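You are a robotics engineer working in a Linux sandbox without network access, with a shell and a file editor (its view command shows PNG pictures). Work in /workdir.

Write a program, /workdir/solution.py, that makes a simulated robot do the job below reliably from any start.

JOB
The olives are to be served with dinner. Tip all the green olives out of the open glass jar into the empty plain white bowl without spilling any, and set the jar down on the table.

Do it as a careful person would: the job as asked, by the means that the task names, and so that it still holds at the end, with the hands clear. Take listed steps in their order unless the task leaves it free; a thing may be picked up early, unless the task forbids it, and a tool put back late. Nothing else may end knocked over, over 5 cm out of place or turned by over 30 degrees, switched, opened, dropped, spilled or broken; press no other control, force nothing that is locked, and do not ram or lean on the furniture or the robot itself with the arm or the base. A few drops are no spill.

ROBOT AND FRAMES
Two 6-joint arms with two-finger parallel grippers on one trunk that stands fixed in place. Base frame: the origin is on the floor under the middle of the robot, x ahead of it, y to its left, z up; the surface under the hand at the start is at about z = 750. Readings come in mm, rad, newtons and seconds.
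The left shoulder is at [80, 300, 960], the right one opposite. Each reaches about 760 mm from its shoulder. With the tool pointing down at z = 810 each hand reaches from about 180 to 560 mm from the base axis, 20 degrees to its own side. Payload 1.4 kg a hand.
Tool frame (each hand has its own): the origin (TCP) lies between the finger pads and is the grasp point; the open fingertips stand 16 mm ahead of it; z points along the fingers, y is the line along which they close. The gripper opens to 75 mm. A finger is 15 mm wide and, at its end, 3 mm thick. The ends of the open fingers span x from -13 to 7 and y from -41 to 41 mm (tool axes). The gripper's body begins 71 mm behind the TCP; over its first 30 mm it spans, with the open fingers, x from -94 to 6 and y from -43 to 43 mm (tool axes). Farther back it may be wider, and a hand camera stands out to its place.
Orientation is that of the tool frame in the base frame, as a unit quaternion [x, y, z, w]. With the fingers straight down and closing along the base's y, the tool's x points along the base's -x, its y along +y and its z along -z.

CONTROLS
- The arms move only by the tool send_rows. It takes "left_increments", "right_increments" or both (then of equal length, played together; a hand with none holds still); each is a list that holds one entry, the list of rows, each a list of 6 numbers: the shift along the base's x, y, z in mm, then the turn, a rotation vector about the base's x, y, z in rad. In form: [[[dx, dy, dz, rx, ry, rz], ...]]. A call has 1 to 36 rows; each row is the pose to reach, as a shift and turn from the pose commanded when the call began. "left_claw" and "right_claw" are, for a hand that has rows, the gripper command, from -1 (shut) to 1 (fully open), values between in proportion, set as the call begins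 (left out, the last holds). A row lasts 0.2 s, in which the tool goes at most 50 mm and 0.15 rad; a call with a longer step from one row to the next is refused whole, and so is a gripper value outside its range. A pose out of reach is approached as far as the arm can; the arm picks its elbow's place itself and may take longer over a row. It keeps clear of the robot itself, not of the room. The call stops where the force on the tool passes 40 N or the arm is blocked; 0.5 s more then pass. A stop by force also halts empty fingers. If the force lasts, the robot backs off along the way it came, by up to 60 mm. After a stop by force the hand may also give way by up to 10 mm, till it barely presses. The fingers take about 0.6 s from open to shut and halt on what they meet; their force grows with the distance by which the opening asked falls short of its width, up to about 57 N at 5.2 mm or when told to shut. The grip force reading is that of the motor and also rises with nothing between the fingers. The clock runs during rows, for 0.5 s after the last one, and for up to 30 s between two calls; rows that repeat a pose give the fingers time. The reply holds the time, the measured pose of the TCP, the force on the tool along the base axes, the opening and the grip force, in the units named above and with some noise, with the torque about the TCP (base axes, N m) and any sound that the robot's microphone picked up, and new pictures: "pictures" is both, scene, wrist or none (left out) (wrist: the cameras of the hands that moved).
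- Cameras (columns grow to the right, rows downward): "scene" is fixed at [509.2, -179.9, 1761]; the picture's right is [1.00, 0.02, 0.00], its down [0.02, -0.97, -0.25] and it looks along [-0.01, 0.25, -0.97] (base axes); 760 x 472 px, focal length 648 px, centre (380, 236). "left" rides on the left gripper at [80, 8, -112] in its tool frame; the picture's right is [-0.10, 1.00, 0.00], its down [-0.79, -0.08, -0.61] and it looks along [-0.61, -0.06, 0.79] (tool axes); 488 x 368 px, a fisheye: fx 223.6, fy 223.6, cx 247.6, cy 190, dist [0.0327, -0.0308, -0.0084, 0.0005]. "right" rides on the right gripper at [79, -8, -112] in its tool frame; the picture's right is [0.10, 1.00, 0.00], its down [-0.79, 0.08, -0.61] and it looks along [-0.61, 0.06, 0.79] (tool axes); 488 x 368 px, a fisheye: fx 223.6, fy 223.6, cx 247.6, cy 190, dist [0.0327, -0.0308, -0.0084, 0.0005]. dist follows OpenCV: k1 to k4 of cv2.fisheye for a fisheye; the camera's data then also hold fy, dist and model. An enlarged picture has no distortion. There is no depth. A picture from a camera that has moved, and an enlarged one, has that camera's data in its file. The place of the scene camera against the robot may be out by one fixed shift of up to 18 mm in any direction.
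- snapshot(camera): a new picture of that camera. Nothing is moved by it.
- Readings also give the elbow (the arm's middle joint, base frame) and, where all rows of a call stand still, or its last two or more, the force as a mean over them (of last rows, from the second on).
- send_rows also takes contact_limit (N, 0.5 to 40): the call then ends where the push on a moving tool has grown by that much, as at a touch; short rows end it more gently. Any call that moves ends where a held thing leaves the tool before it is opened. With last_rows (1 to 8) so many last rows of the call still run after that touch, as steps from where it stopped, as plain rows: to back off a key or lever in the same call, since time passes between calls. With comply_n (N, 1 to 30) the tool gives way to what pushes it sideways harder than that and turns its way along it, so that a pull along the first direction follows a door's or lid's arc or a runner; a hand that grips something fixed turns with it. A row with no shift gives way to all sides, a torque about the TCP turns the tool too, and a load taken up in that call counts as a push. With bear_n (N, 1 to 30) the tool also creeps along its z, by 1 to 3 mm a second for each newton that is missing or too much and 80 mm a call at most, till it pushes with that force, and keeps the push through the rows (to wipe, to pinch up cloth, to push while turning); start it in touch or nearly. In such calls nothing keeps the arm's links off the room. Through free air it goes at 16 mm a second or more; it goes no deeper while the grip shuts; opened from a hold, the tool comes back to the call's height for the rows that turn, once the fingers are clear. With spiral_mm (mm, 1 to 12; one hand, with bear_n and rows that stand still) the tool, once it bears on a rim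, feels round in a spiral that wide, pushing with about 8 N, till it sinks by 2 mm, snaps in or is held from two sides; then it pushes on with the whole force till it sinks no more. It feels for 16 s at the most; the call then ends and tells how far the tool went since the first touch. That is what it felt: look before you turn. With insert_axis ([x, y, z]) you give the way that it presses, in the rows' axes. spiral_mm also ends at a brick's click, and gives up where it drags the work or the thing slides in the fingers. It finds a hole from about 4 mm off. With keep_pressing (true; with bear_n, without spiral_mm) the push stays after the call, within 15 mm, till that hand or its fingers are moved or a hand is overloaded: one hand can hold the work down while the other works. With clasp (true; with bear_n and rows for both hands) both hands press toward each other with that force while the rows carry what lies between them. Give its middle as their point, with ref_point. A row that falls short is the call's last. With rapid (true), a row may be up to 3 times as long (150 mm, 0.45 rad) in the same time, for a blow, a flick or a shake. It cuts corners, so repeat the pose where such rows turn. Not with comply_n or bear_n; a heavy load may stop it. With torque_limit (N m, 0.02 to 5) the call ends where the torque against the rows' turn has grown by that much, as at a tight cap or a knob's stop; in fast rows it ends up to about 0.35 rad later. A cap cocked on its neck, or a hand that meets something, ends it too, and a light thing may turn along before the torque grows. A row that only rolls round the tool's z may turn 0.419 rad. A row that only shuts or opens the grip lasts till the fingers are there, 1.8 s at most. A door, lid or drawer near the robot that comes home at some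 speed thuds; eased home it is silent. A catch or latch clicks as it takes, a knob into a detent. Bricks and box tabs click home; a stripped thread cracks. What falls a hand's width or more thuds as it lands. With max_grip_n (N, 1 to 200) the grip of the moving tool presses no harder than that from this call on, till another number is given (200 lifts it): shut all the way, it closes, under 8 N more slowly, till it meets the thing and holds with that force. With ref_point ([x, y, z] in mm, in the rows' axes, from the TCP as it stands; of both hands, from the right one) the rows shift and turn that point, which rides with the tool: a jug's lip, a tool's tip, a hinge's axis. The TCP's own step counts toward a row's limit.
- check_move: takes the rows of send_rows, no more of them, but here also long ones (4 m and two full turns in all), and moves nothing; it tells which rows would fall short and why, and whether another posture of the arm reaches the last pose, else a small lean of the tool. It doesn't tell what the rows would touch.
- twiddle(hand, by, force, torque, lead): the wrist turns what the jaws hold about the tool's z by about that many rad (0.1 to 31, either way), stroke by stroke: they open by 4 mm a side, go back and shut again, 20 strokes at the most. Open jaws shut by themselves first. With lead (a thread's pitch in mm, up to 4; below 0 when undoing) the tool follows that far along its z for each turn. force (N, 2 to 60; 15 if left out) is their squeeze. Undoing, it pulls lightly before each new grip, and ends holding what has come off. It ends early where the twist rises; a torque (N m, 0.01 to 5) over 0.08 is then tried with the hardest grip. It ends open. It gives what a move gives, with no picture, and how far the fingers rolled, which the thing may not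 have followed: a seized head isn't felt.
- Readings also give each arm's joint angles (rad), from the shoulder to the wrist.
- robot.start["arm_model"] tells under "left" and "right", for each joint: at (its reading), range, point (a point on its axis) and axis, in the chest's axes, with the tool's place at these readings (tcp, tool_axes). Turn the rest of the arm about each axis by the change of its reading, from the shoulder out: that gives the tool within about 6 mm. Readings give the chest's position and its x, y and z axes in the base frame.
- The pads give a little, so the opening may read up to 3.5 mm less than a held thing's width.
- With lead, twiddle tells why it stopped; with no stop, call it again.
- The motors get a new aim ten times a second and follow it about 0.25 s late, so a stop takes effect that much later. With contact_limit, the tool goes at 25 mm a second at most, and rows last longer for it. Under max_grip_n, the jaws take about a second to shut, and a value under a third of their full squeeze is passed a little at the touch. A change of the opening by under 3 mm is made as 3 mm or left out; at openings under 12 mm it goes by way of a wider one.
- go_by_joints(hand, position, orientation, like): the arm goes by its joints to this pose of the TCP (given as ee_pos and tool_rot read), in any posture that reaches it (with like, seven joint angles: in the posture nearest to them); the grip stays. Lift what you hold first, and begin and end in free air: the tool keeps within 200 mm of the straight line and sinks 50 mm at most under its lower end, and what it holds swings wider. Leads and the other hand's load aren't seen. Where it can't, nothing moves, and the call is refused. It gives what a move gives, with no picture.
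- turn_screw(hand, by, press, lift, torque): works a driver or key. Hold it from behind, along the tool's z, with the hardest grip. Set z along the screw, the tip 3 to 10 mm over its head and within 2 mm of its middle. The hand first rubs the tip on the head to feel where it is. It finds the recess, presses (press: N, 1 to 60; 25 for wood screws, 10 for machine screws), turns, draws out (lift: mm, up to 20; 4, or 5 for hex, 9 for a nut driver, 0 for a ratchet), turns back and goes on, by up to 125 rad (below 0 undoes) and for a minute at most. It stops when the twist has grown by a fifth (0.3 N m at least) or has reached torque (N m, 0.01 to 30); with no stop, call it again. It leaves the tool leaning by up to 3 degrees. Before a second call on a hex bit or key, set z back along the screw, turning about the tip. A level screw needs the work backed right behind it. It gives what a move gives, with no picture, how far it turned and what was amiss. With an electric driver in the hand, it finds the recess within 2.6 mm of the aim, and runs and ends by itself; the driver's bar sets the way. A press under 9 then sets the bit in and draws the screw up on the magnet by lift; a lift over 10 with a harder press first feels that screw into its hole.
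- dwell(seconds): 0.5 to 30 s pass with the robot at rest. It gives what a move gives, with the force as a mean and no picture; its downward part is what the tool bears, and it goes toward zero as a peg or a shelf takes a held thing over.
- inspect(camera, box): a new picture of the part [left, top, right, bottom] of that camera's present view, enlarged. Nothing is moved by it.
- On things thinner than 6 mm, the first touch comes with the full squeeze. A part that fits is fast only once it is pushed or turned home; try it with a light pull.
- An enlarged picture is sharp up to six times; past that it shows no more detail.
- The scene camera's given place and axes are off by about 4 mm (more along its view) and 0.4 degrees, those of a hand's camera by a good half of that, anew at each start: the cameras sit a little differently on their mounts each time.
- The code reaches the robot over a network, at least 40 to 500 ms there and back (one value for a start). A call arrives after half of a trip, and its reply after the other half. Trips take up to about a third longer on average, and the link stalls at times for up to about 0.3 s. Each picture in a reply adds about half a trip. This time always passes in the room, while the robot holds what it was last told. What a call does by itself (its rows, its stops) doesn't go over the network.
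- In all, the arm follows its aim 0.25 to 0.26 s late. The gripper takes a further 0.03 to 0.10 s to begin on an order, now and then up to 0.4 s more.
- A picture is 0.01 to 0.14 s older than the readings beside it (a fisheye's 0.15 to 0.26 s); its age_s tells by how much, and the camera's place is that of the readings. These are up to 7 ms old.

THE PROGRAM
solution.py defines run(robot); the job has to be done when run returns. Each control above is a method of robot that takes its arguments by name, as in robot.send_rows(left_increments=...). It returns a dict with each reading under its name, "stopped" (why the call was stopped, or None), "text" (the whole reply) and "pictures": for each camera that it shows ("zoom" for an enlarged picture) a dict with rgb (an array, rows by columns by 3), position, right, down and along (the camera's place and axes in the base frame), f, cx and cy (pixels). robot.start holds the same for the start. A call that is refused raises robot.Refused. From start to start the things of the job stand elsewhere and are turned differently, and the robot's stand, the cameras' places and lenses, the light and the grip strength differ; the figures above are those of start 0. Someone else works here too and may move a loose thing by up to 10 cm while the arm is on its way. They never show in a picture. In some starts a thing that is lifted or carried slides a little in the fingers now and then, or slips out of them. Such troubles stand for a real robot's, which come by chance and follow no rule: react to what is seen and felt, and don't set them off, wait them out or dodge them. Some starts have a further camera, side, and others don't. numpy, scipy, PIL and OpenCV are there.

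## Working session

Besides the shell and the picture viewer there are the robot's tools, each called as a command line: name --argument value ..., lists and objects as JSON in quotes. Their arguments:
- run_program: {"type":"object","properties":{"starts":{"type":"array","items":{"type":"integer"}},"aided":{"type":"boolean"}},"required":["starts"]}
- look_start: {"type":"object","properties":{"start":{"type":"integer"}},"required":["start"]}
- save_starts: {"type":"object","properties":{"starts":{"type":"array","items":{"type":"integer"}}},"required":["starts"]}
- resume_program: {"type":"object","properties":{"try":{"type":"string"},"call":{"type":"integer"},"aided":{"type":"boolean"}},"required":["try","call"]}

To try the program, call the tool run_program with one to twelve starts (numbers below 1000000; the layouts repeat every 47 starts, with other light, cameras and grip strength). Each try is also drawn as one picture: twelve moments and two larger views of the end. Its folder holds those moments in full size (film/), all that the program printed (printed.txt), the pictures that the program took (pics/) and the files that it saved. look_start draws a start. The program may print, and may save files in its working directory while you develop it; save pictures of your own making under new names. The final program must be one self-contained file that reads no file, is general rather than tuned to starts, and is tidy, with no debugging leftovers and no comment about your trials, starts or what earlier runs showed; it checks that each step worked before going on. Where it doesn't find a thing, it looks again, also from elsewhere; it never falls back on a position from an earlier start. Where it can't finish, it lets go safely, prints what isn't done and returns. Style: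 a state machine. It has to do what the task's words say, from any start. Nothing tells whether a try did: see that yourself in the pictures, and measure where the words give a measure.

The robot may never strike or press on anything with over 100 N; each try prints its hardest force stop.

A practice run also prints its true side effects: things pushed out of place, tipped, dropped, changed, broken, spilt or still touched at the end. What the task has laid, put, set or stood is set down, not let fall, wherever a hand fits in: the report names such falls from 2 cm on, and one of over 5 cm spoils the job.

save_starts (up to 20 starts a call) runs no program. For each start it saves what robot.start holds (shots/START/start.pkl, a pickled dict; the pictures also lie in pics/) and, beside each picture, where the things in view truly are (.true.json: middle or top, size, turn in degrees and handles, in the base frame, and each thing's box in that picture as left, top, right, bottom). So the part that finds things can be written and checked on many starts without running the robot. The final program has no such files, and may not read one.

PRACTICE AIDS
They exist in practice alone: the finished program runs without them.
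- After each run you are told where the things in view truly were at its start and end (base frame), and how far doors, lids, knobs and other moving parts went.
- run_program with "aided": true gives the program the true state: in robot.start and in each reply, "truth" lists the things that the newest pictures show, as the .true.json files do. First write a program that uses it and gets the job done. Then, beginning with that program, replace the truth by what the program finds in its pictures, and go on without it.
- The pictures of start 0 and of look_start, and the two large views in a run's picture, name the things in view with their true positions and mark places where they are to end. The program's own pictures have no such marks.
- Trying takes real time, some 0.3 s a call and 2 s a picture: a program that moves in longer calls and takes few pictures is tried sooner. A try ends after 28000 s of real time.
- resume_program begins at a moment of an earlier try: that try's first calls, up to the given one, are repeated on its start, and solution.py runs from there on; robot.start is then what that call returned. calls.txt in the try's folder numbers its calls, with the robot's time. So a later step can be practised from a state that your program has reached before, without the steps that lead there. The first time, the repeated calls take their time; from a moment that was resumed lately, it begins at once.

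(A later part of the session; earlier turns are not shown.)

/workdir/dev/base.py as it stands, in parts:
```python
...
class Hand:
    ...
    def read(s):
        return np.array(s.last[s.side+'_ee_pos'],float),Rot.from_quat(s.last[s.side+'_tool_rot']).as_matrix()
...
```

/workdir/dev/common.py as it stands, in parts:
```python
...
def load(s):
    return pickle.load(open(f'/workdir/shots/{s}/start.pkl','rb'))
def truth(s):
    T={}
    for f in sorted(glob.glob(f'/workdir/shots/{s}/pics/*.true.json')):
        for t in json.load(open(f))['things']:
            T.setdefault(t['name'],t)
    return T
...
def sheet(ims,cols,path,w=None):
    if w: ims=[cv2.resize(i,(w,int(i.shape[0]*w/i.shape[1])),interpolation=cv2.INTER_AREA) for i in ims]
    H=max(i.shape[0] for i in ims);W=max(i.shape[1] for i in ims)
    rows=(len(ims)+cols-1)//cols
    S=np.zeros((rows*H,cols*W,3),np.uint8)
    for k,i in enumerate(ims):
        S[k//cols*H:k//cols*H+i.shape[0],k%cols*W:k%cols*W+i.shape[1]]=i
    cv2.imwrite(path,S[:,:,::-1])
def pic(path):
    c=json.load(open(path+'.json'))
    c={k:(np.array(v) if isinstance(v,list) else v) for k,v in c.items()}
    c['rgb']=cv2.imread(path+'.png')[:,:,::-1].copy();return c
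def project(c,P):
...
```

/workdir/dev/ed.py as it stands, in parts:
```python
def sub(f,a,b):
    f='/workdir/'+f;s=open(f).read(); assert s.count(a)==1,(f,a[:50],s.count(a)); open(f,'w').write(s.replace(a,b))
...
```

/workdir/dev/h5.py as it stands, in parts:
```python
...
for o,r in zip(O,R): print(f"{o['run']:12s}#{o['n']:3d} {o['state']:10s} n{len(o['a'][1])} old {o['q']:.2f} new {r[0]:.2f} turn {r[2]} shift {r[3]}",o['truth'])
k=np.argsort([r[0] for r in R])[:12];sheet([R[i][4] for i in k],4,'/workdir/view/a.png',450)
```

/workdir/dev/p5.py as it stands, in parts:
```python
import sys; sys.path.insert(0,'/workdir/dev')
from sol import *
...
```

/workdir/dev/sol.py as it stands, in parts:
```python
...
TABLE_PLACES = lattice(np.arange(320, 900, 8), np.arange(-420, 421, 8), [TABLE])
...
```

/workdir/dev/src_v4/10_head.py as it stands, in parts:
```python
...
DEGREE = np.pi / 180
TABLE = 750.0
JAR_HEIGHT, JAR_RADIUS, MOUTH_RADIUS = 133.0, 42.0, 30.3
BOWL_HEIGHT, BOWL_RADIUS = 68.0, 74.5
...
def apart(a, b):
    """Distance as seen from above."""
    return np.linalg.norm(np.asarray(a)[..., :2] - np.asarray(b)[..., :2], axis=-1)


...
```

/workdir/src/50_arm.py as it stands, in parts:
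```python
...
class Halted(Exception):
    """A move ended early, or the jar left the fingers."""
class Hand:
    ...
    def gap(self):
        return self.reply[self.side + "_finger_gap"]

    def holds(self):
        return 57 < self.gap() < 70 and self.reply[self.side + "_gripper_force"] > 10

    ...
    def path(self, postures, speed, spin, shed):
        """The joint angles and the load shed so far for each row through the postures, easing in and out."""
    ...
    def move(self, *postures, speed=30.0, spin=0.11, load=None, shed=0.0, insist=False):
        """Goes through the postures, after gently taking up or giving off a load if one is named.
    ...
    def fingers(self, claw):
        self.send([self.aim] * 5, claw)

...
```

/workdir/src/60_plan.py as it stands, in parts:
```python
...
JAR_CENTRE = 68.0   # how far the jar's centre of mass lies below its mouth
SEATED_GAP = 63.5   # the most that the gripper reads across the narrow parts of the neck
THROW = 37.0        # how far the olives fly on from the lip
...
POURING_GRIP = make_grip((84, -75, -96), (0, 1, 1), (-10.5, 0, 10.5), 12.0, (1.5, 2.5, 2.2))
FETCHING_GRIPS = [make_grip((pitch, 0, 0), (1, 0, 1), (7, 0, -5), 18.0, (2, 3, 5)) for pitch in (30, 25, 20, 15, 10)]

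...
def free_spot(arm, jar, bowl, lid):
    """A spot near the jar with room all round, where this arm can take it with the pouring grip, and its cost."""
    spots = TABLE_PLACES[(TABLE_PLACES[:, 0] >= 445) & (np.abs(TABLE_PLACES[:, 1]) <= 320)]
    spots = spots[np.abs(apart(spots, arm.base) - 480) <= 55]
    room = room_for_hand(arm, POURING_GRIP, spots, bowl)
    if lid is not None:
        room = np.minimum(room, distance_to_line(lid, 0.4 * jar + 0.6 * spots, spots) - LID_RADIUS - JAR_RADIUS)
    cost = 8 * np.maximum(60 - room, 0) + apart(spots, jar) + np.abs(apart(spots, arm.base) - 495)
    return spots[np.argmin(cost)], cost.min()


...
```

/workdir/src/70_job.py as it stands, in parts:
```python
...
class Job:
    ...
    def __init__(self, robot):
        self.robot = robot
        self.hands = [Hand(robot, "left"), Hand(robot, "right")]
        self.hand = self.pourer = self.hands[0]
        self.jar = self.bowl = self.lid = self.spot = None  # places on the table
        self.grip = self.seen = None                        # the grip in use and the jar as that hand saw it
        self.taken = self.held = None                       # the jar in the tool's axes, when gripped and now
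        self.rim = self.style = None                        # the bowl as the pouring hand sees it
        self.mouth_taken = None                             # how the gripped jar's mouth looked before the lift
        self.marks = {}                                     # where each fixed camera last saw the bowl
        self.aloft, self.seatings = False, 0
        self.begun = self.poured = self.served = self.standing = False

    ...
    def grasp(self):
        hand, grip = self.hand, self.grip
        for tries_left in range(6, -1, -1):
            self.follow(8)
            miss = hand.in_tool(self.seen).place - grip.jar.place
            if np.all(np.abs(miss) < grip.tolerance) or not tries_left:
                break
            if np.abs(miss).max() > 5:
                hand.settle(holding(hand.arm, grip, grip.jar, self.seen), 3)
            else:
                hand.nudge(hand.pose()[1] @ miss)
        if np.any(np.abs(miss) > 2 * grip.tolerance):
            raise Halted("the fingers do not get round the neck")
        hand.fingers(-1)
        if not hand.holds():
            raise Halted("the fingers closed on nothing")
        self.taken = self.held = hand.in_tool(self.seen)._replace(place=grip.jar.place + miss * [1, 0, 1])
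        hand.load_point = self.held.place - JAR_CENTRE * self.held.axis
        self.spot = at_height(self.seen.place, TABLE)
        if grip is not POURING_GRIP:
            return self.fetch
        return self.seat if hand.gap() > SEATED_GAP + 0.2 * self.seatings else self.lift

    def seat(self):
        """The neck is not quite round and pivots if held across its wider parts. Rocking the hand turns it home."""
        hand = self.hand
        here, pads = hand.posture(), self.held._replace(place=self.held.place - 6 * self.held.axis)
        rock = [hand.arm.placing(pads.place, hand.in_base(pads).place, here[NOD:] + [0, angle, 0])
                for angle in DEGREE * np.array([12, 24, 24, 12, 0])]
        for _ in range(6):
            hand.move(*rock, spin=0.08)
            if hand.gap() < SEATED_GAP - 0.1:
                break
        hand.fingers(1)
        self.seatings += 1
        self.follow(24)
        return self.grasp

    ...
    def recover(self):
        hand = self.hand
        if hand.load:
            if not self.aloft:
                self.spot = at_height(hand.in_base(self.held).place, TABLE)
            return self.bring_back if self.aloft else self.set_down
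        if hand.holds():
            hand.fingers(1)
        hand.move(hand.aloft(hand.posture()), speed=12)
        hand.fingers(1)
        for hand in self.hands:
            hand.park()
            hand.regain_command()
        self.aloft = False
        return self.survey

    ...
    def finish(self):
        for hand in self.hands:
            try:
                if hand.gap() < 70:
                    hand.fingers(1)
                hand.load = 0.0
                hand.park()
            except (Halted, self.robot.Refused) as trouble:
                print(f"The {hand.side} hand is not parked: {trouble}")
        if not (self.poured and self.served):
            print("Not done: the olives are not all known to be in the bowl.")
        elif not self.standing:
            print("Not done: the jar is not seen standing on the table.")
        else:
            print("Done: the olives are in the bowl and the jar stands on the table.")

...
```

```bash
cd /workdir; python3 - <<'E'
import sys; sys.path.insert(0,'dev')
from ed import *
f='src/70_job.py'
s=open(f).read().replace('seatings','regrips');open(f,'w').write(s)
sub(f,'''        if not hand.holds():
            raise Halted("the fingers closed on nothing")''','''        if not hand.holds():
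            raise Halted("the fingers have not closed on the neck")''')
sub(f,'''            return self.fetch
        return self.seat if''','''            return self.grip_higher if hand.gap() > NECK_GAP + 0.6 * self.regrips else self.fetch
        return self.seat if''')
sub(f,'''    def seat(self):''','''    def grip_higher(self):
        """The fingers lie on the jar's shoulder, off which they would slip."""
        self.hand.fingers(1)
        jar = self.grip.jar
        self.grip = self.grip._replace(jar=jar._replace(place=jar.place - 2.5 * jar.axis))
        self.regrips += 1
        return self.grasp

    def seat(self):''')
sub(f,'''        if hand.holds():
            hand.fingers(1)
        hand.move(hand.aloft''','''        if hand.gap() > 1:
            hand.fingers(1)
        hand.move(hand.aloft''')
sub('src/50_arm.py','57 < self.gap() < 70','57 < self.gap() < 73')
sub(f,'if hand.gap() < 70:','if hand.gap() < 73:')
sub('src/60_plan.py','SEATED_GAP = 63.5   # the most that the gripper reads across the narrow parts of the neck','''NECK_GAP = 65.2     # the most that the gripper reads across the neck
SEATED_GAP = 63.5   # and across its narrow parts''')
sub('src/60_plan.py','(7, 0, -5), 18.0,','(7, 0, -5), 16.0,')
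E
dev/build.sh x11; for s in 28 45 40; do dev/lg.sh 048_start$s '== pour' | grep -v "find_" | cut -c1-190; echo; done
```

```text
1293 solution.py
== pour #47 right jar [460. 8.] bowl [624. -46.] lid [560. 252.] Style(swing=-58, nods=(0, -10), penalty=7) 
 AIM true-mine (out, left, up) [4.8 -4.9 2.9] tilt mine 145 true 144 rim-true [15.4 -9.8 -3.4]
 #48 move t 106.3 n 31 [627. -46.1 877.] err [0.7 1.6 -0.1] wr [-9. -57.8 -43.3] sag 0.122 W 4.9 gap 63.0 J[645, -21, 938] tilt 144
== shake_out #48 right jar [460. 8.] bowl [624. -46.] lid [560. 252.] 
 AIM true-mine (out, left, up) [5.1 -5. 3.2] tilt mine 163 true 162 rim-true [15.5 -9.7 -3.4]
 #49 move t 109.3 n 12 [625.5 -47.9 888.7] err [0.1 -0.1 3.] wr [-10.8 -58.5 -26.2] sag 0.108 W 4.5 gap 63.0 J[636, -40, 959] tilt 162
 AIM true-mine (out, left, up) [4.4 -6.1 2.4] tilt mine 116 true 115 rim-true [15.2 -10.1 -3.4]
 #50 move t 116.3 n 32 [640.9 -28.1 890.2] err [1. -0.8 7.9] wr [-3.5 -58.1 -68.5] sag 0.110 W 3.6 gap 63.0 J[670, 15, 925] tilt 115
 #51 fit_slide q 0.62 [649.3 -36.6 887.9] [-29.4 -42.8] SLIDE -2.0 J[670, 15, 925] tilt 115
== bring_back #51 right jar [460. 8.] bowl [624. -46.] lid [560. 252.] 
 AIM true-mine (out, left, up) [9.7 -6.4 -2.3] tilt mine 2 true 2 rim-true [11.2 -14.4 -3.4]
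 #53 move t 120.1 n 15 [449. 4.8 898.6] err [-0.3 0.4 -0.8] wr [83.3 -74.1 -100.2] sag 0.066 W 3.8 gap 63.0 J[449, 2, 835] tilt 2
== set_down #53 right jar [460. 8.] bowl [624. -46.] lid [560. 252.] 
 #54 fit_slide q 0.57 [459.9 -0.1 899.8] [1.4 1.8] SLIDE -0.2 J[449, 2, 835] tilt 2
 #55 move t 122.8 n 10 [450.4 7.2 879.9] err [1. 2.7 6.7] wr [82.3 -74.3 -99.] sag 0.057 W 2.7 gap 63.0 J[451, 6, 817] tilt 0
 #56 move t 124.8 n 7 [449.7 6.2 878.8] err [-1.1 -0.5 -1.] wr [82. -74.9 -99.3] sag 0.022 W 0.0 gap 63.0 J[451, 6, 817] tilt 0
== let_go #56 right jar [460. 8.] bowl [624. -46.] lid [560. 252.] 
 #57 fingers 1 75.0 0.1 [449.3 5.9 877.6] J[452, 6, 816] tilt 0
 #58 move t 129.1 n 10 [449.7 5.5 920.7] err [0.5 -0.5 -1.7] wr [83.7 -74.8 -98.5] sag 0.026 W 0.0 gap 75.0 J[452, 6, 816] tilt 0
 #59 fit_mouth q 0.67 [458.8 0.9 882.6] [0.2 1.] off [-35.2 -1.7 12.4] lean [0.2 0.6 0.9] J[452, 6, 816] tilt 0
 #59 fit_mouth q 0.67 [458.7 1. 882.7] [0.3 0.9] off [-35.1 -1.7 12.2] lean [0.2 0.5 0.9] J[452, 6, 816] tilt 0
== verify #59 right jar [460. 8.] bowl [624. -46.] lid [560. 252.] 
 #61 move t 141.3 n 2 [337.7 -493.5 1008.8] err [2.4 -0.7 -1.2] wr [89.4 0.1 0.1] sag 0.012 W 0.0 gap 75.0 J[452, 6, 816] tilt 0
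== finish #62 right jar [460. 8.] bowl [624. -46.] lid [560. 252.] 
{'name': 'jar of green olives', 'centre': [452, 6, 816], 'size': [84, 84, 133], 'yaw': 78, 'tilt': 0, 'foot_top_z': [750, 883]}
{'name': 'cereal bowl', 'centre': [617, -50, 784], 'size': [150, 148, 68], 'yaw': -117, 'tilt': 0, 'foot_top_z': [750, 818]}
['jar of green olives', 'cereal bowl', 'lid', 'dinner fork', 'piece of stuffing', 'rows', 'tongs', 'pint glass', 'tongs arm', 'stuffed squash', 'place mat', 'dinner plate']

== pour #60 right jar [446. 8.] bowl [786. -28.] lid [608. 296.] Style(swing=15, nods=(0, -5), penalty=np.float64(47.37756286996887)) 
 AIM true-mine (out, left, up) [-1. 11. 1.6] tilt mine 145 true 143 rim-true [13.8 4.9 -5.1]
 #61 move t 151.4 n 34 [769.9 -15.2 881.] err [0.3 1.8 6.8] wr [-5. 15.4 -38.1] sag 0.150 W 4.4 gap 63.1 J[745, 24, 942] tilt 143
== shake_out #61 right jar [446. 8.] bowl [786. -28.] lid [608. 296.] 
 AIM true-mine (out, left, up) [-0.1 11.7 2.5] tilt mine 162 true 160 rim-true [13.7 5.2 -5.1]
 #62 move t 154.6 n 12 [769.4 -18.2 878.5] err [-0.1 -0.5 -4.3] wr [-4.3 14.9 -20.2] sag 0.154 W 4.7 gap 63.1 J[756, 7, 949] tilt 160
 AIM true-mine (out, left, up) [0.7 5.3 -0.] tilt mine 115 true 113 rim-true [14. 4.3 -5.1]
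 #63 move t 161.9 n 32 [763.2 5.8 893.8] err [1.4 -0.1 14.3] wr [-2.8 15.4 -69.1] sag 0.131 W 3.8 gap 63.1 J[730, 59, 927] tilt 113
 #64 fit_slide q 0.29 [770.9 5.6 892.5] [22.7 -48.7] SLIDE -4.0 J[730, 59, 927] tilt 113
 #64 fit_mouth q 0.45 [772. 7.6 892.5] [21.5 -49.2] off [3.4 0.2 0.5] lean [0.1 -0. 0.2] J[730, 59, 927] tilt 113
== bring_back #64 right jar [446. 8.] bowl [786. -28.] lid [608. 296.] 
 AIM true-mine (out, left, up) [4.8 -5.9 -19.7] tilt mine 6 true 4 rim-true [13.6 -5.3 -5.1]
 #67 move t 170.0 n 17 [433.7 24.6 903.1] err [-1.2 -2.1 -6.2] wr [85.1 -77.3 -103.3] sag 0.079 W 4.8 gap 63.1 J[431, 9, 824] tilt 4
== set_down #67 right jar [446. 8.] bowl [786. -28.] lid [608. 296.] 
 #68 fit_slide q 0.47 [440.3 22.1 898.7] [2.7 7.5] SLIDE 4.0 J[431, 9, 824] tilt 4
 #68 fit_mouth q 0.62 [441.2 21.4 899.] [4.7 6.2] off [-3.2 -0.9 1.5] lean [0.1 -3.6 0.4] J[431, 9, 824] tilt 4
 #69 move t 175.4 n 10 [434.6 30.4 895.6] err [-0.4 2.9 8.2] wr [81.4 -82.2 -104.4] sag 0.063 W 3.4 gap 63.1 J[439, 13, 817] tilt 1
 #70 move t 177.8 n 8 [435.4 30.2 894.8] err [0.9 -0.4 -0.8] wr [82. -82.2 -103.8] sag 0.005 W 0.0 gap 63.1 J[440, 15, 817] tilt 1
== let_go #70 right jar [446. 8.] bowl [786. -28.] lid [608. 296.] 
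 #71 fingers 1 75.0 0.0 [435.5 30.3 894.8] J[442, 15, 816] tilt 0
 #72 move t 182.8 n 10 [436.2 30. 938.1] err [0.8 -0.3 -1.4] wr [81.5 -82.2 -104.5] sag 0.017 W 0.0 gap 75.0 J[442, 15, 816] tilt 0
 #73 fit_mouth q 0.69 [444.5 22.3 892.1] [0.7 7.7] off [-45.3 -1.7 9.5] lean [-0.3 -4.4 -1.2] J[442, 15, 816] tilt 0
 #73 fit_mouth q 0.70 [444.5 22.2 892.] [0.4 7.5] off [-45.4 -1.6 9.6] lean [-0.3 -4.2 -0.9] J[442, 15, 816] tilt 0
== verify #73 right jar [446. 8.] bowl [786. -28.] lid [608. 296.] 
 #75 move t 196.2 n 2 [338.8 -494.4 1008.7] err [3.5 -1.5 -1.3] wr [89. -0.1 0.1] sag 0.014 W 0.0 gap 75.0 J[442, 15, 816] tilt 0
== finish #76 right jar [446. 8.] bowl [786. -28.] lid [608. 296.] 
{'name': 'jar of green olives', 'centre': [442, 15, 816], 'size': [84, 84, 133], 'yaw': -13, 'tilt': 0, 'foot_top_z': [750, 883]}
{'name': 'cereal bowl', 'centre': [769, -18, 784], 'size': [150, 148, 68], 'yaw': -108, 'tilt': 0, 'foot_top_z': [750, 818]}
['jar of green olives', 'cereal bowl', 'lid', 'dinner fork', 'piece of stuffing', 'rows', 'pint glass', 'tongs', 'stuffed squash', 'place mat', 'dinner plate', 'chip', 'tongs arm']

== pour #52 right jar [472. 4.] bowl [608. -102.] lid [596. 248.] Style(swing=-68, nods=(0, -10), penalty=2) 
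 AIM true-mine (out, left, up) [2.7 -2. 2.7] tilt mine 145 true 145 rim-true [-1.3 4.6 8.9]
 #53 move t 131.2 n 31 [596.8 -94. 887.2] err [0.6 1.5 1.6] wr [-9. -67.7 -40.2] sag 0.107 W 4.7 gap 63.5 J[638, -75, 935] tilt 145
== shake_out #53 right jar [472. 4.] bowl [608. -102.] lid [596. 248.] 
 AIM true-mine (out, left, up) [2.4 -2.8 2.4] tilt mine 162 true 161 rim-true [-1.3 4.6 8.9]
 #54 move t 134.8 n 13 [594.3 -94.4 889.9] err [-0.8 0.9 -1.6] wr [-9.2 -68. -22.1] sag 0.099 W 4.9 gap 63.5 J[626, -92, 946] tilt 161
 AIM true-mine (out, left, up) [2.9 -3. 2.3] tilt mine 116 true 116 rim-true [-1.2 4.6 8.9]
 #55 move t 142.2 n 32 [613.6 -78. 903.7] err [0.3 -0.3 8.] wr [-4. -68. -65.1] sag 0.099 W 3.7 gap 63.5 J[668, -42, 926] tilt 116
 #56 fit_slide q 0.47 [618.6 -84. 902.8] [-35.4 -36.] SLIDE -1.2 J[668, -42, 926] tilt 116
 #56 fit_mouth q 0.49 [616.7 -84.4 902.7] [-35. -36.8] off [3.1 -0.9 -1.6] lean [-0.1 -1.9 -0.5] J[668, -42, 926] tilt 116
== bring_back #56 right jar [472. 4.] bowl [608. -102.] lid [596. 248.] 
 AIM true-mine (out, left, up) [1.7 -1.6 3.] tilt mine 1 true 1 rim-true [0.4 4.7 8.9]
 #59 move t 150.1 n 15 [457.8 13.4 903.4] err [-0.3 -0.6 -4.5] wr [82.6 -75.9 -95.8] sag 0.073 W 4.4 gap 63.5 J[470, 7, 832] tilt 1
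== set_down #59 right jar [472. 4.] bowl [608. -102.] lid [596. 248.] 
 #60 fit_slide q 0.53 [464.7 9.6 906.5] [-0.9 -1.7] SLIDE -3.2 J[469, 6, 836] tilt 1
 #61 move t 153.8 n 10 [458.6 15.7 887.7] err [0.5 1.6 9.8] wr [83.7 -77. -93.] sag 0.061 W 2.9 gap 63.5 J[473, 10, 817] tilt 2
 #62 move t 156.2 n 7 [458.2 16. 886.9] err [-0.7 0.9 -0.1] wr [82.7 -76.9 -93.9] sag 0.018 W 0.0 gap 63.5 J[473, 10, 817] tilt 2
== let_go #62 right jar [472. 4.] bowl [608. -102.] lid [596. 248.] 
 #63 fingers 1 75.0 0.0 [457.7 16.8 887.1] J[474, 10, 816] tilt 0
 #64 move t 162.1 n 10 [458.7 15.4 930.8] err [1. -1.4 -0.8] wr [82.9 -77.1 -93.9] sag 0.021 W 0.0 gap 75.0 J[474, 10, 816] tilt 0
 #65 fit_mouth q 0.57 [469.4 15.2 887.] [-1.5 -0.4] off [-41.9 -2.8 11.4] lean [-0.6 -1. -2.1] J[474, 10, 816] tilt 0
 #65 fit_mouth q 0.57 [469.3 15.2 887.1] [-1.4 -0.5] off [-41.9 -2.8 11.4] lean [-0.5 -1.1 -2.1] J[474, 10, 816] tilt 0
== verify #65 right jar [472. 4.] bowl [608. -102.] lid [596. 248.] 
 #67 move t 176.1 n 1 [337.8 -494. 1008.9] err [2.4 -1.2 -1.1] wr [89.5 0.3 0.1] sag 0.012 W 0.0 gap 75.0 J[474, 10, 816] tilt 0
== finish #68 right jar [472. 4.] bowl [608. -102.] lid [596. 248.] 
{'name': 'jar of green olives', 'centre': [474, 10, 816], 'size': [84, 84, 133], 'yaw': 41, 'tilt': 0, 'foot_top_z': [750, 883]}
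{'name': 'cereal bowl', 'centre': [608, -100, 784], 'size': [150, 148, 68], 'yaw': 15, 'tilt': 0, 'foot_top_z': [750, 818]}
['jar of green olives', 'cereal bowl', 'lid', 'dinner fork', 'piece of stuffing', 'rows', 'tongs', 'pint glass', 'tongs arm', 'burger sauce bottle flip lid', 'burger sauce bottle', 'stuffed 
```

```bash
cd /workdir; ls runs/048_start28/film; cat > dev/endv.py <<'E'
# endv.py RUN : the bowl and the jar in each try's last scene picture
import sys; sys.path.insert(0,'/workdir/dev')
from common import *
ims=[]
for d in sorted(sum((glob.glob(f'/workdir/runs/{r}_start*') for r in sys.argv[1:]),[])):
    f=sorted(glob.glob(d+'/pics/*scene.png'))[-1];c=pic(f[:-4])
    u=project(c,np.array([580,-50,780])).astype(int)
    im=cv2.resize(np.pad(c['rgb'],((200,200),(200,200),(0,0)))[u[1]+25:u[1]+375,u[0]+25:u[0]+375],(490,490),interpolation=cv2.INTER_CUBIC)
    cv2.putText(im,d.split('/')[-1],(4,20),0,0.7,(255,0,255),2);ims.append(im)
sheet(ims,4,'/workdir/view/a.png')
E
python3 dev/endv.py 048
```

```text
00_0s.png
01_9s.png
02_17s.png
03_29s.png
04_43s.png
05_52s.png
06_69s.png
07_90s.png
08_99s.png
09_116s.png
10_140s.png
11_141s.png
```

View /workdir/view/a.png

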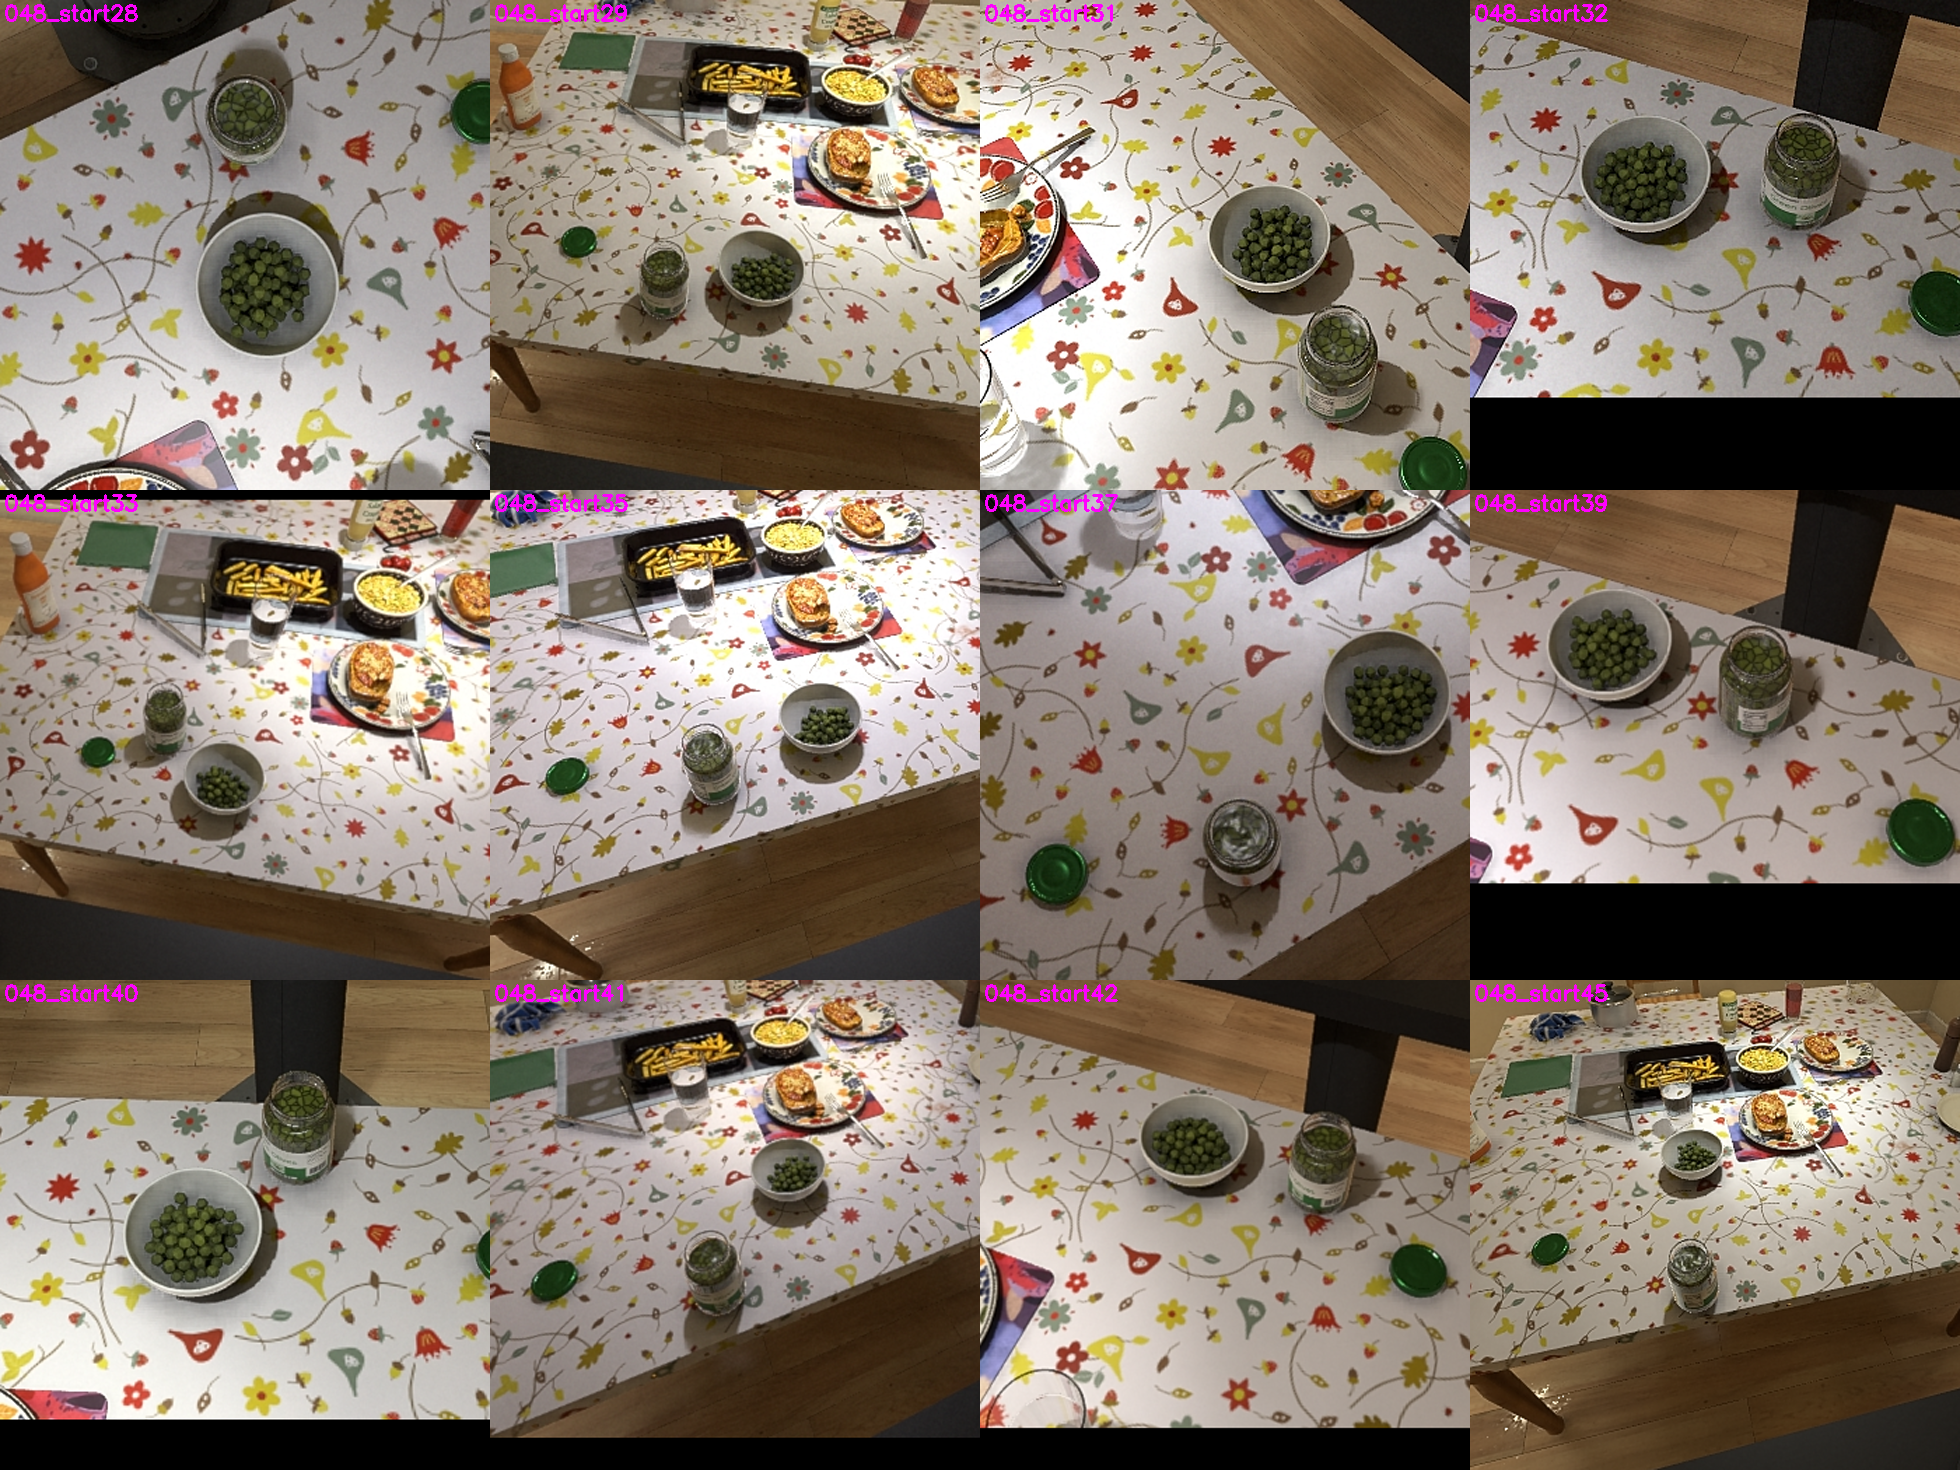

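```bash
cd /workdir; python3 - <<'E'
import sys; sys.path.insert(0,'dev')
from common import *
for s in (45,40,28,33):
    c=pic(f'runs/048_start{s}/pics/000_scene');xs=np.arange(260,470,5)
    uv=project(c,np.c_[xs,0*xs-60,0*xs+750]).astype(int);im=cv2.GaussianBlur(c['rgb'],(0,0),1).astype(float)
    ok=(uv>=0).all(1)&(uv<im.shape[1::-1]).all(1)
    r=im[uv[ok,1],uv[ok,0]];w=xs[ok][(r[:,2]/r[:,0]>0.85)&(r[:,2]>90)]
    print(s,truth(s).get('lid',{}).get('centre'),'edge',w.min())
from ed import *
sub('src/60_plan.py','''    cost = 8 * np.maximum(60 - room, 0) + apart(spots, jar) + np.abs(apart(spots, arm.base) - 495)
''','''    cost = (8 * np.maximum(60 - room, 0) + 3 * np.maximum(TABLE_EDGE + 75 - spots[:, 0], 0)
            + apart(spots, jar) + np.abs(apart(spots, arm.base) - 495))
''')
sub('src/60_plan.py','(TABLE_PLACES[:, 0] >= 445)','(TABLE_PLACES[:, 0] >= TABLE_EDGE + 45)')
sub('src/10_head.py','TABLE = 750.0\n','TABLE, TABLE_EDGE = 750.0, 400.0  # its height, and how far ahead it begins at most\n')
E
dev/build.sh x11; python3 dev/p5.py | cut -c1-130 | awk '$2=="appr"' | while read l; do s=${l%% *}; echo "$(python3 -c "
import sys;sys.path.insert(0,'dev')
import json,glob
T={t['name']:t for f in glob.glob('shots/$s/pics/*.true.json') for t in json.load(open(f))['things']};print(T.get('lid',{}).get('centre',[0])[0])") $l" | sed 's/|.*clr/clr/'; done | sort -n | tail -22
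```

```text
45 [600.0, 300.0, 757.0] edge 405
40 [600.0, 250.0, 757.0] edge 385
28 [550.0, 250.0, 757.0] edge 350
33 [500.0, 250.0, 757.0] edge 295
1294 solution.py
550.0 29 appr l l [30.] [552. 108.] len 61 bowl 207 lid 142 h 22 True True clr
550.0 31 appr l l [30.] [576. 164.] len 141 bowl 184 lid 138 h 22 True True | w -78 0 pen 0 rows 31 4 sag 0.145 0.127 tilt 162 q4 -61 cl
550.0 32 appr r l [25.] [488.  20.] len 200 bowl 179 lid 190 h 22 True True | w -78 0 pen 0 rows 31 4 sag 0.135 0.117 tilt 162 q4 -75 cl
550.0 34 appr r l [20.] [504.  -4.] len 258 bowl 177 lid 258 h 22 True True | w -80 20 pen 1 rows 31 4 sag 0.127 0.107 tilt 162 q4 -66 c
550.0 37 appr r l [30.] [488.  20.] len 128 bowl 252 lid 190 h 22 True True | w -80 20 pen 1 rows 31 4 sag 0.131 0.111 tilt 162 q4 -60 c
550.0 38 appr l l [15.] [552. 108.] len 194 bowl 216 lid 142 h 22 True True | w -68 0 pen 2 rows 30 4 sag 0.163 0.146 tilt 162 q4 -70 cl
550.0 42 appr r l [20.] [464.  44.] len 278 bowl 178 lid 178 h 22 True True | w -80 20 pen 1 rows 31 4 sag 0.129 0.110 tilt 162 q4 -62 c
550.0 46 appr r l [30.] [480.  12.] len 117 bowl 220 lid 248 h 22 True True | w -78 0 pen 0 rows 31 4 sag 0.144 0.126 tilt 162 q4 -63 cl
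550.0 5 appr r l [25.] [488.   4.] len 255 bowl 177 lid 253 h 22 True True clr
550.0 7 appr r l [30.] [496.  -4.] len 181 bowl 179 lid 308 h 22 True True clr
550.0 9 appr r l [30.] [448.  60.] len 200 bowl 178 lid 260 h 22 True True clr
600.0 12 appr r l [30.] [448.  60.] len 238 bowl 182 lid 243 h 22 True True | w -78 0 pen 0 rows 31 4 sag 0.138 0.120 tilt 162 q4 -72 cl
600.0 24 appr r l [15.] [488. -36.] len 319 bowl 179 lid 307 h 22 True True | w -78 0 pen 0 rows 31 4 sag 0.144 0.126 tilt 162 q4 -63 cl
600.0 25 appr r l [30.] [448.  60.] len 145 bowl 182 lid 284 h 22 True True | w -68 0 pen 2 rows 30 4 sag 0.164 0.147 tilt 162 q4 -68 cl
600.0 35 appr r l [30.] [496. -12.] len 123 bowl 198 lid 281 h 22 True True | w -78 0 pen 0 rows 31 4 sag 0.135 0.117 tilt 162 q4 -76 cl
600.0 39 appr r l [30.] [512. -20.] len 163 bowl 177 lid 236 h 22 True True | w -80 20 pen 1 rows 31 4 sag 0.130 0.111 tilt 162 q4 -61 c
600.0 4 appr r l [30.] [504. -28.] len 172 bowl 177 lid 294 h 22 True True clr
600.0 40 appr r l [30.] [480.  28.] len 242 bowl 181 lid 252 h 22 True True | w -68 0 pen 2 rows 30 4 sag 0.163 0.146 tilt 162 q4 -70 cl
600.0 41 appr r l [25.] [488.   4.] len 309 bowl 244 lid 270 h 22 True True | w -68 0 pen 2 rows 30 4 sag 0.164 0.147 tilt 162 q4 -68 cl
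600.0 44 appr r l [25.] [488.  20.] len 227 bowl 180 lid 212 h 22 True True | w -78 0 pen 0 rows 31 4 sag 0.136 0.118 tilt 162 q4 -74 cl
600.0 45 appr r l [30.] [480.  28.] len 129 bowl 292 lid 297 h 22 True True | w 15 0 pen 35 rows 33 4 sag 0.214 0.216 tilt 162 q4 -42 cl
600.0 6 appr r l [30.] [504. -12.] len 112 bowl 268 lid 232 h 22 True True clr
```

run_program --starts '[44,46,106,119,123,121,132,112,100,129,95,118]' --aided true

```text
start 44: the program ran to its end; ended at 169 s after 70 calls; force stops 0; side effects: spilled 2 ml, and the words allow no drop; picture: runs/049_start44/film.png
truly, at the start (base frame, mm): jar of green olives middle [713.0, 55.0, 816.0], turned 2.0 degrees; cereal bowl middle [545.0, -151.0, 784.0], turned -114.0 degrees; lid middle [600.0, 200.0, 757.0], turned -90.0 degrees; dinner fork middle [755.0, -433.0, 772.0], turned 19.0 degrees; piece of stuffing middle [813.0, -370.0, 769.0], turned -51.0 degrees
truly, at the end (base frame, mm): jar of green olives middle [473.0, 7.0, 816.0], turned -15.0 degrees; cereal bowl middle [545.0, -151.0, 784.0], turned -114.0 degrees
truly, parts that move: tongs arm turns from 0 (shut) to 44 (open) degrees: -0 at the start, -0 to -0 on the way, -0 at the end; burger sauce bottle flip lid turns from 0 (shut) to 150 (open) degrees: -0 at the start, -0 to -0 on the way, -0 at the end
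Done: the olives are in the bowl and the jar stands on the table.

start 46: the program ran to its end; ended at 195 s after 88 calls; force stops 0; side effects: none; picture: runs/049_start46/film.png
truly, at the start (base frame, mm): jar of green olives middle [574.0, 82.0, 816.0], turned -128.0 degrees; cereal bowl middle [606.0, -169.0, 784.0], turned -88.0 degrees; lid middle [550.0, 250.0, 757.0], turned -90.0 degrees; dinner fork middle [705.0, -383.0, 772.0], turned 19.0 degrees; piece of stuffing middle [763.0, -320.0, 769.0], turned -51.0 degrees; piece of stuffing middle [784.0, -327.0, 768.0], turned -90.0 degrees
truly, at the end (base frame, mm): jar of green olives middle [481.0, 12.0, 816.0], turned -136.0 degrees; cereal bowl middle [606.0, -169.0, 784.0], turned -88.0 degrees; lid middle [550.0, 250.0, 757.0], turned -90.0 degrees
truly, parts that move: tongs arm turns from 0 (shut) to 44 (open) degrees: -0 at the start, -0 to -0 on the way, -0 at the end
Done: the olives are in the bowl and the jar stands on the table.

start 106: the program ran to its end; ended at 315 s after 144 calls; force stops 0; side effects: none; picture: runs/049_start106/film.png
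truly, at the start (base frame, mm): jar of green olives middle [682.0, 105.0, 816.0], turned -156.0 degrees; cereal bowl middle [538.0, -99.0, 784.0], turned -127.0 degrees; lid middle [600.0, 250.0, 757.0], turned -90.0 degrees; dinner fork middle [755.0, -383.0, 772.0], turned 19.0 degrees; piece of stuffing middle [813.0, -320.0, 769.0], turned -51.0 degrees
truly, at the end (base frame, mm): jar of green olives middle [461.0, 46.0, 816.0], turned 170.0 degrees; cereal bowl middle [538.0, -99.0, 784.0], turned -127.0 degrees; lid middle [600.0, 250.0, 757.0], turned -90.0 degrees
truly, parts that move: tongs arm turns from 0 (shut) to 44 (open) degrees: -0 at the start, -0 to -0 on the way, -0 at the end
Trouble in 'pour': stopped in row 6 (right hand): the held thing left the tool; the commanded pose is now the measured one
Done: the olives are in the bowl and the jar stands on the table.

start 119: the program ran to its end; ended at 225 s after 93 calls; force stops 0; side effects: none; picture: runs/049_start119/film.png
truly, at the start (base frame, mm): jar of green olives middle [556.0, 157.0, 816.0], turned -166.0 degrees; cereal bowl middle [595.0, -48.0, 784.0], turned -128.0 degrees; lid middle [600.0, 300.0, 757.0], turned -90.0 degrees; dinner fork middle [755.0, -333.0, 772.0], turned 19.0 degrees; piece of stuffing middle [813.0, -270.0, 769.0], turned -51.0 degrees
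truly, at the end (base frame, mm): jar of green olives middle [457.0, 60.0, 816.0], turned 168.0 degrees; cereal bowl middle [595.0, -48.0, 784.0], turned -128.0 degrees; lid middle [600.0, 300.0, 757.0], turned -90.0 degrees
Trouble in 'fetch': stopped in row 14 (left hand): the held thing left the tool; the commanded pose is now the measured one
Done: the olives are in the bowl and the jar stands on the table.

start 123: the program ran to its end; ended at 210 s after 83 calls; force stops 0; side effects: none; picture: runs/049_start123/film.png
truly, at the start (base frame, mm): jar of green olives middle [613.0, 119.0, 816.0], turned -123.0 degrees; cereal bowl middle [508.0, -95.0, 784.0], turned 145.0 degrees; lid middle [550.0, 250.0, 757.0], turned -90.0 degrees; dinner fork middle [705.0, -383.0, 772.0], turned 19.0 degrees; piece of stuffing middle [763.0, -320.0, 769.0], turned -51.0 degrees; piece of stuffing middle [784.0, -327.0, 768.0], turned -90.0 degrees
truly, at the end (base frame, mm): jar of green olives middle [545.0, 89.0, 816.0], turned -137.0 degrees; cereal bowl middle [508.0, -95.0, 784.0], turned 145.0 degrees; lid middle [550.0, 250.0, 757.0], turned -90.0 degrees
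truly, parts that move: tongs arm turns from 0 (shut) to 44 (open) degrees: -0 at the start, -0 to -0 on the way, -0 at the end
Done: the olives are in the bowl and the jar stands on the table.

start 121: the program ran to its end; ended at 503 s after 171 calls; force stops 0; side effects: spilled 2 ml, and the words allow no drop; picture: runs/049_start121/film.png
truly, at the start (base frame, mm): jar of green olives middle [685.0, 198.0, 816.0], turned -130.0 degrees; cereal bowl middle [591.0, 0.0, 784.0], turned 97.0 degrees; lid middle [550.0, 250.0, 757.0], turned -90.0 degrees; dinner fork middle [705.0, -383.0, 772.0], turned 19.0 degrees; piece of stuffing middle [763.0, -320.0, 769.0], turned -51.0 degrees; piece of stuffing middle [784.0, -327.0, 768.0], turned -90.0 degrees
truly, at the end (base frame, mm): jar of green olives middle [483.0, -171.0, 849.0], turned 162.0 degrees; cereal bowl middle [509.0, -139.0, 784.0], turned 12.0 degrees; lid middle [550.0, 250.0, 757.0], turned -90.0 degrees
truly, parts that move: burger sauce bottle flip lid turns from 0 (shut) to 150 (open) degrees: -0 at the start, -0 to -0 on the way, -0 at the end; tongs arm turns from 0 (shut) to 44 (open) degrees: -0 at the start, -0 to -0 on the way, -0 at the end
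Trouble in 'fetch': stopped in row 3 (left hand): the arm was blocked; the commanded pose is now the measured one
The jar is not where it was; looking again.
The jar is not where it was; looking again.
The jar is not where it was; looking again.
The jar is not where it was; looking again.
The jar is not where it was; looking again.
The jar is not where it was; looking again.
The jar is not where it was; looking again.
The jar is not where it was; looking again.
The jar is not where it was; looking again.
The jar is not where it was; looking again.
The jar is not where it was; looking again.
The jar is not where it was; looking again.
Giving up: too many attempts to survey.
Not done: the olives are not all known to be in the bowl.

start 132: the program ran to its end; ended at 215 s after 96 calls; force stops 0; side effects: none; picture: runs/049_start132/film.png
truly, at the start (base frame, mm): jar of green olives middle [744.0, 75.0, 816.0], turned -61.0 degrees; cereal bowl middle [487.0, -99.0, 784.0], turned -3.0 degrees; lid middle [550.0, 250.0, 757.0], turned -90.0 degrees; dinner fork middle [705.0, -383.0, 772.0], turned 19.0 degrees; piece of stuffing middle [763.0, -320.0, 769.0], turned -51.0 degrees; piece of stuffing middle [784.0, -327.0, 768.0], turned -90.0 degrees
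truly, at the end (base frame, mm): jar of green olives middle [544.0, 113.0, 816.0], turned -74.0 degrees; cereal bowl middle [487.0, -99.0, 784.0], turned -3.0 degrees; lid middle [550.0, 250.0, 757.0], turned -90.0 degrees
truly, parts that move: tongs arm turns from 0 (shut) to 44 (open) degrees: -0 at the start, -0 to -0 on the way, -0 at the end; burger sauce bottle flip lid turns from 0 (shut) to 150 (open) degrees: -0 at the start, -0 to -0 on the way, -0 at the end
Done: the olives are in the bowl and the jar stands on the table.

start 112: the program ran to its end; ended at 213 s after 101 calls; force stops 0; side effects: none; picture: runs/049_start112/film.png
truly, at the start (base frame, mm): jar of green olives middle [596.0, 125.0, 816.0], turned 74.0 degrees; cereal bowl middle [419.0, -86.0, 784.0], turned -166.0 degrees; lid middle [500.0, 250.0, 757.0], turned -90.0 degrees; dinner fork middle [655.0, -383.0, 772.0], turned 19.0 degrees; piece of stuffing middle [713.0, -320.0, 769.0], turned -51.0 degrees; piece of stuffing middle [734.0, -327.0, 768.0], turned -90.0 degrees; place mat middle [781.0, -326.0, 752.0], turned -90.0 degrees; dinner plate middle [790.0, -334.0, 765.0], turned -90.0 degrees; stuffed squash middle [803.0, -289.0, 783.0]
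truly, at the end (base frame, mm): jar of green olives middle [580.0, 117.0, 816.0], turned 69.0 degrees; cereal bowl middle [419.0, -86.0, 784.0], turned -167.0 degrees; lid middle [500.0, 250.0, 757.0], turned -90.0 degrees; dinner fork middle [655.0, -383.0, 772.0], turned 19.0 degrees
truly, parts that move: tongs arm turns from 0 (shut) to 44 (open) degrees: -0 at the start, -0 to -0 on the way, -0 at the end; burger sauce bottle flip lid turns from 0 (shut) to 150 (open) degrees: -0 at the start, -0 to -0 on the way, -0 at the end
Trouble in 'fetch': stopped in row 12 (left hand): the held thing left the tool; the commanded pose is now the measured one
Trouble in 'bring_back': stopped in row 11 (left hand): the held thing left the tool; the commanded pose is now the measured one
Done: the olives are in the bowl and the jar stands on the table.

start 100: the program ran to its end; ended at 166 s after 74 calls; force stops 0; side effects: none; picture: runs/049_start100/film.png
truly, at the start (base frame, mm): jar of green olives middle [598.0, 49.0, 816.0], turned 60.0 degrees; cereal bowl middle [634.0, -247.0, 784.0], turned 90.0 degrees; lid middle [600.0, 200.0, 757.0], turned -90.0 degrees; dinner fork middle [755.0, -433.0, 772.0], turned 19.0 degrees; piece of stuffing middle [813.0, -370.0, 769.0], turned -51.0 degrees
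truly, at the end (base frame, mm): jar of green olives middle [513.0, -13.0, 816.0], turned 39.0 degrees; cereal bowl middle [634.0, -247.0, 784.0], turned 89.0 degrees
truly, parts that move: tongs arm turns from 0 (shut) to 44 (open) degrees: -0 at the start, -0 to -0 on the way, -0 at the end
Done: the olives are in the bowl and the jar stands on the table.

start 129: the program ran to its end; ended at 257 s after 112 calls; force stops 0; side effects: none; picture: runs/049_start129/film.png
truly, at the start (base frame, mm): jar of green olives middle [599.0, 56.0, 816.0], turned -39.0 degrees; cereal bowl middle [550.0, -203.0, 784.0], turned -17.0 degrees; lid middle [600.0, 250.0, 757.0], turned -90.0 degrees; dinner fork middle [755.0, -383.0, 772.0], turned 19.0 degrees; piece of stuffing middle [813.0, -320.0, 769.0], turned -51.0 degrees
truly, at the end (base frame, mm): jar of green olives middle [479.0, -19.0, 816.0], turned -48.0 degrees; cereal bowl middle [550.0, -203.0, 784.0], turned -17.0 degrees; lid middle [600.0, 250.0, 757.0], turned -90.0 degrees
truly, parts that move: tongs arm turns from 0 (shut) to 44 (open) degrees: -0 at the start, -0 to -0 on the way, -0 at the end
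Trouble in 'fetch': stopped in row 11 (left hand): the held thing left the tool; the commanded pose is now the measured one
Trouble in 'lift': stopped in row 11 (right hand): the held thing left the tool; the commanded pose is now the measured one
Done: the olives are in the bowl and the jar stands on the table.

start 95: the program ran to its end; ended at 198 s after 86 calls; force stops 0; side effects: none; picture: runs/049_start95/film.png
truly, at the start (base frame, mm): jar of green olives middle [676.0, 103.0, 816.0], turned -160.0 degrees; cereal bowl middle [673.0, -111.0, 784.0], turned 55.0 degrees; lid middle [500.0, 200.0, 757.0], turned -90.0 degrees; dinner fork middle [655.0, -433.0, 772.0], turned 19.0 degrees; piece of stuffing middle [713.0, -370.0, 769.0], turned -51.0 degrees; piece of stuffing middle [734.0, -377.0, 768.0], turned -90.0 degrees; place mat middle [781.0, -376.0, 752.0], turned -90.0 degrees; dinner plate middle [790.0, -384.0, 765.0], turned -90.0 degrees; stuffed squash middle [803.0, -339.0, 783.0]
truly, at the end (base frame, mm): jar of green olives middle [505.0, -13.0, 816.0], turned -171.0 degrees; cereal bowl middle [673.0, -111.0, 784.0], turned 55.0 degrees; lid middle [500.0, 200.0, 757.0], turned -90.0 degrees; dinner fork middle [655.0, -433.0, 772.0], turned 19.0 degrees
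truly, parts that move: tongs arm turns from 0 (shut) to 44 (open) degrees: -0 at the start, -0 to -0 on the way, -0 at the end; burger sauce bottle flip lid turns from 0 (shut) to 150 (open) degrees: -0 at the start, -0 to -0 on the way, -0 at the end
Done: the olives are in the bowl and the jar stands on the table.

start 118: the program ran to its end; ended at 189 s after 74 calls; force stops 0; side effects: none; picture: runs/049_start118/film.png
truly, at the start (base frame, mm): jar of green olives middle [762.0, 128.0, 816.0], turned -15.0 degrees; cereal bowl middle [607.0, -170.0, 784.0], turned 63.0 degrees; lid middle [600.0, 250.0, 757.0], turned -90.0 degrees; dinner fork middle [755.0, -383.0, 772.0], turned 19.0 degrees; piece of stuffing middle [813.0, -320.0, 769.0], turned -51.0 degrees
truly, at the end (base frame, mm): jar of green olives middle [486.0, -35.0, 816.0], turned -49.0 degrees; cereal bowl middle [607.0, -170.0, 784.0], turned 62.0 degrees; lid middle [600.0, 250.0, 757.0], turned -90.0 degrees
truly, parts that move: tongs arm turns from 0 (shut) to 44 (open) degrees: -0 at the start, -0 to -0 on the way, -0 at the end; burger sauce bottle flip lid turns from 0 (shut) to 150 (open) degrees: -0 at the start, -0 to -0 on the way, -0 at the end
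Done: the olives are in the bowl and the jar stands on the table.
```

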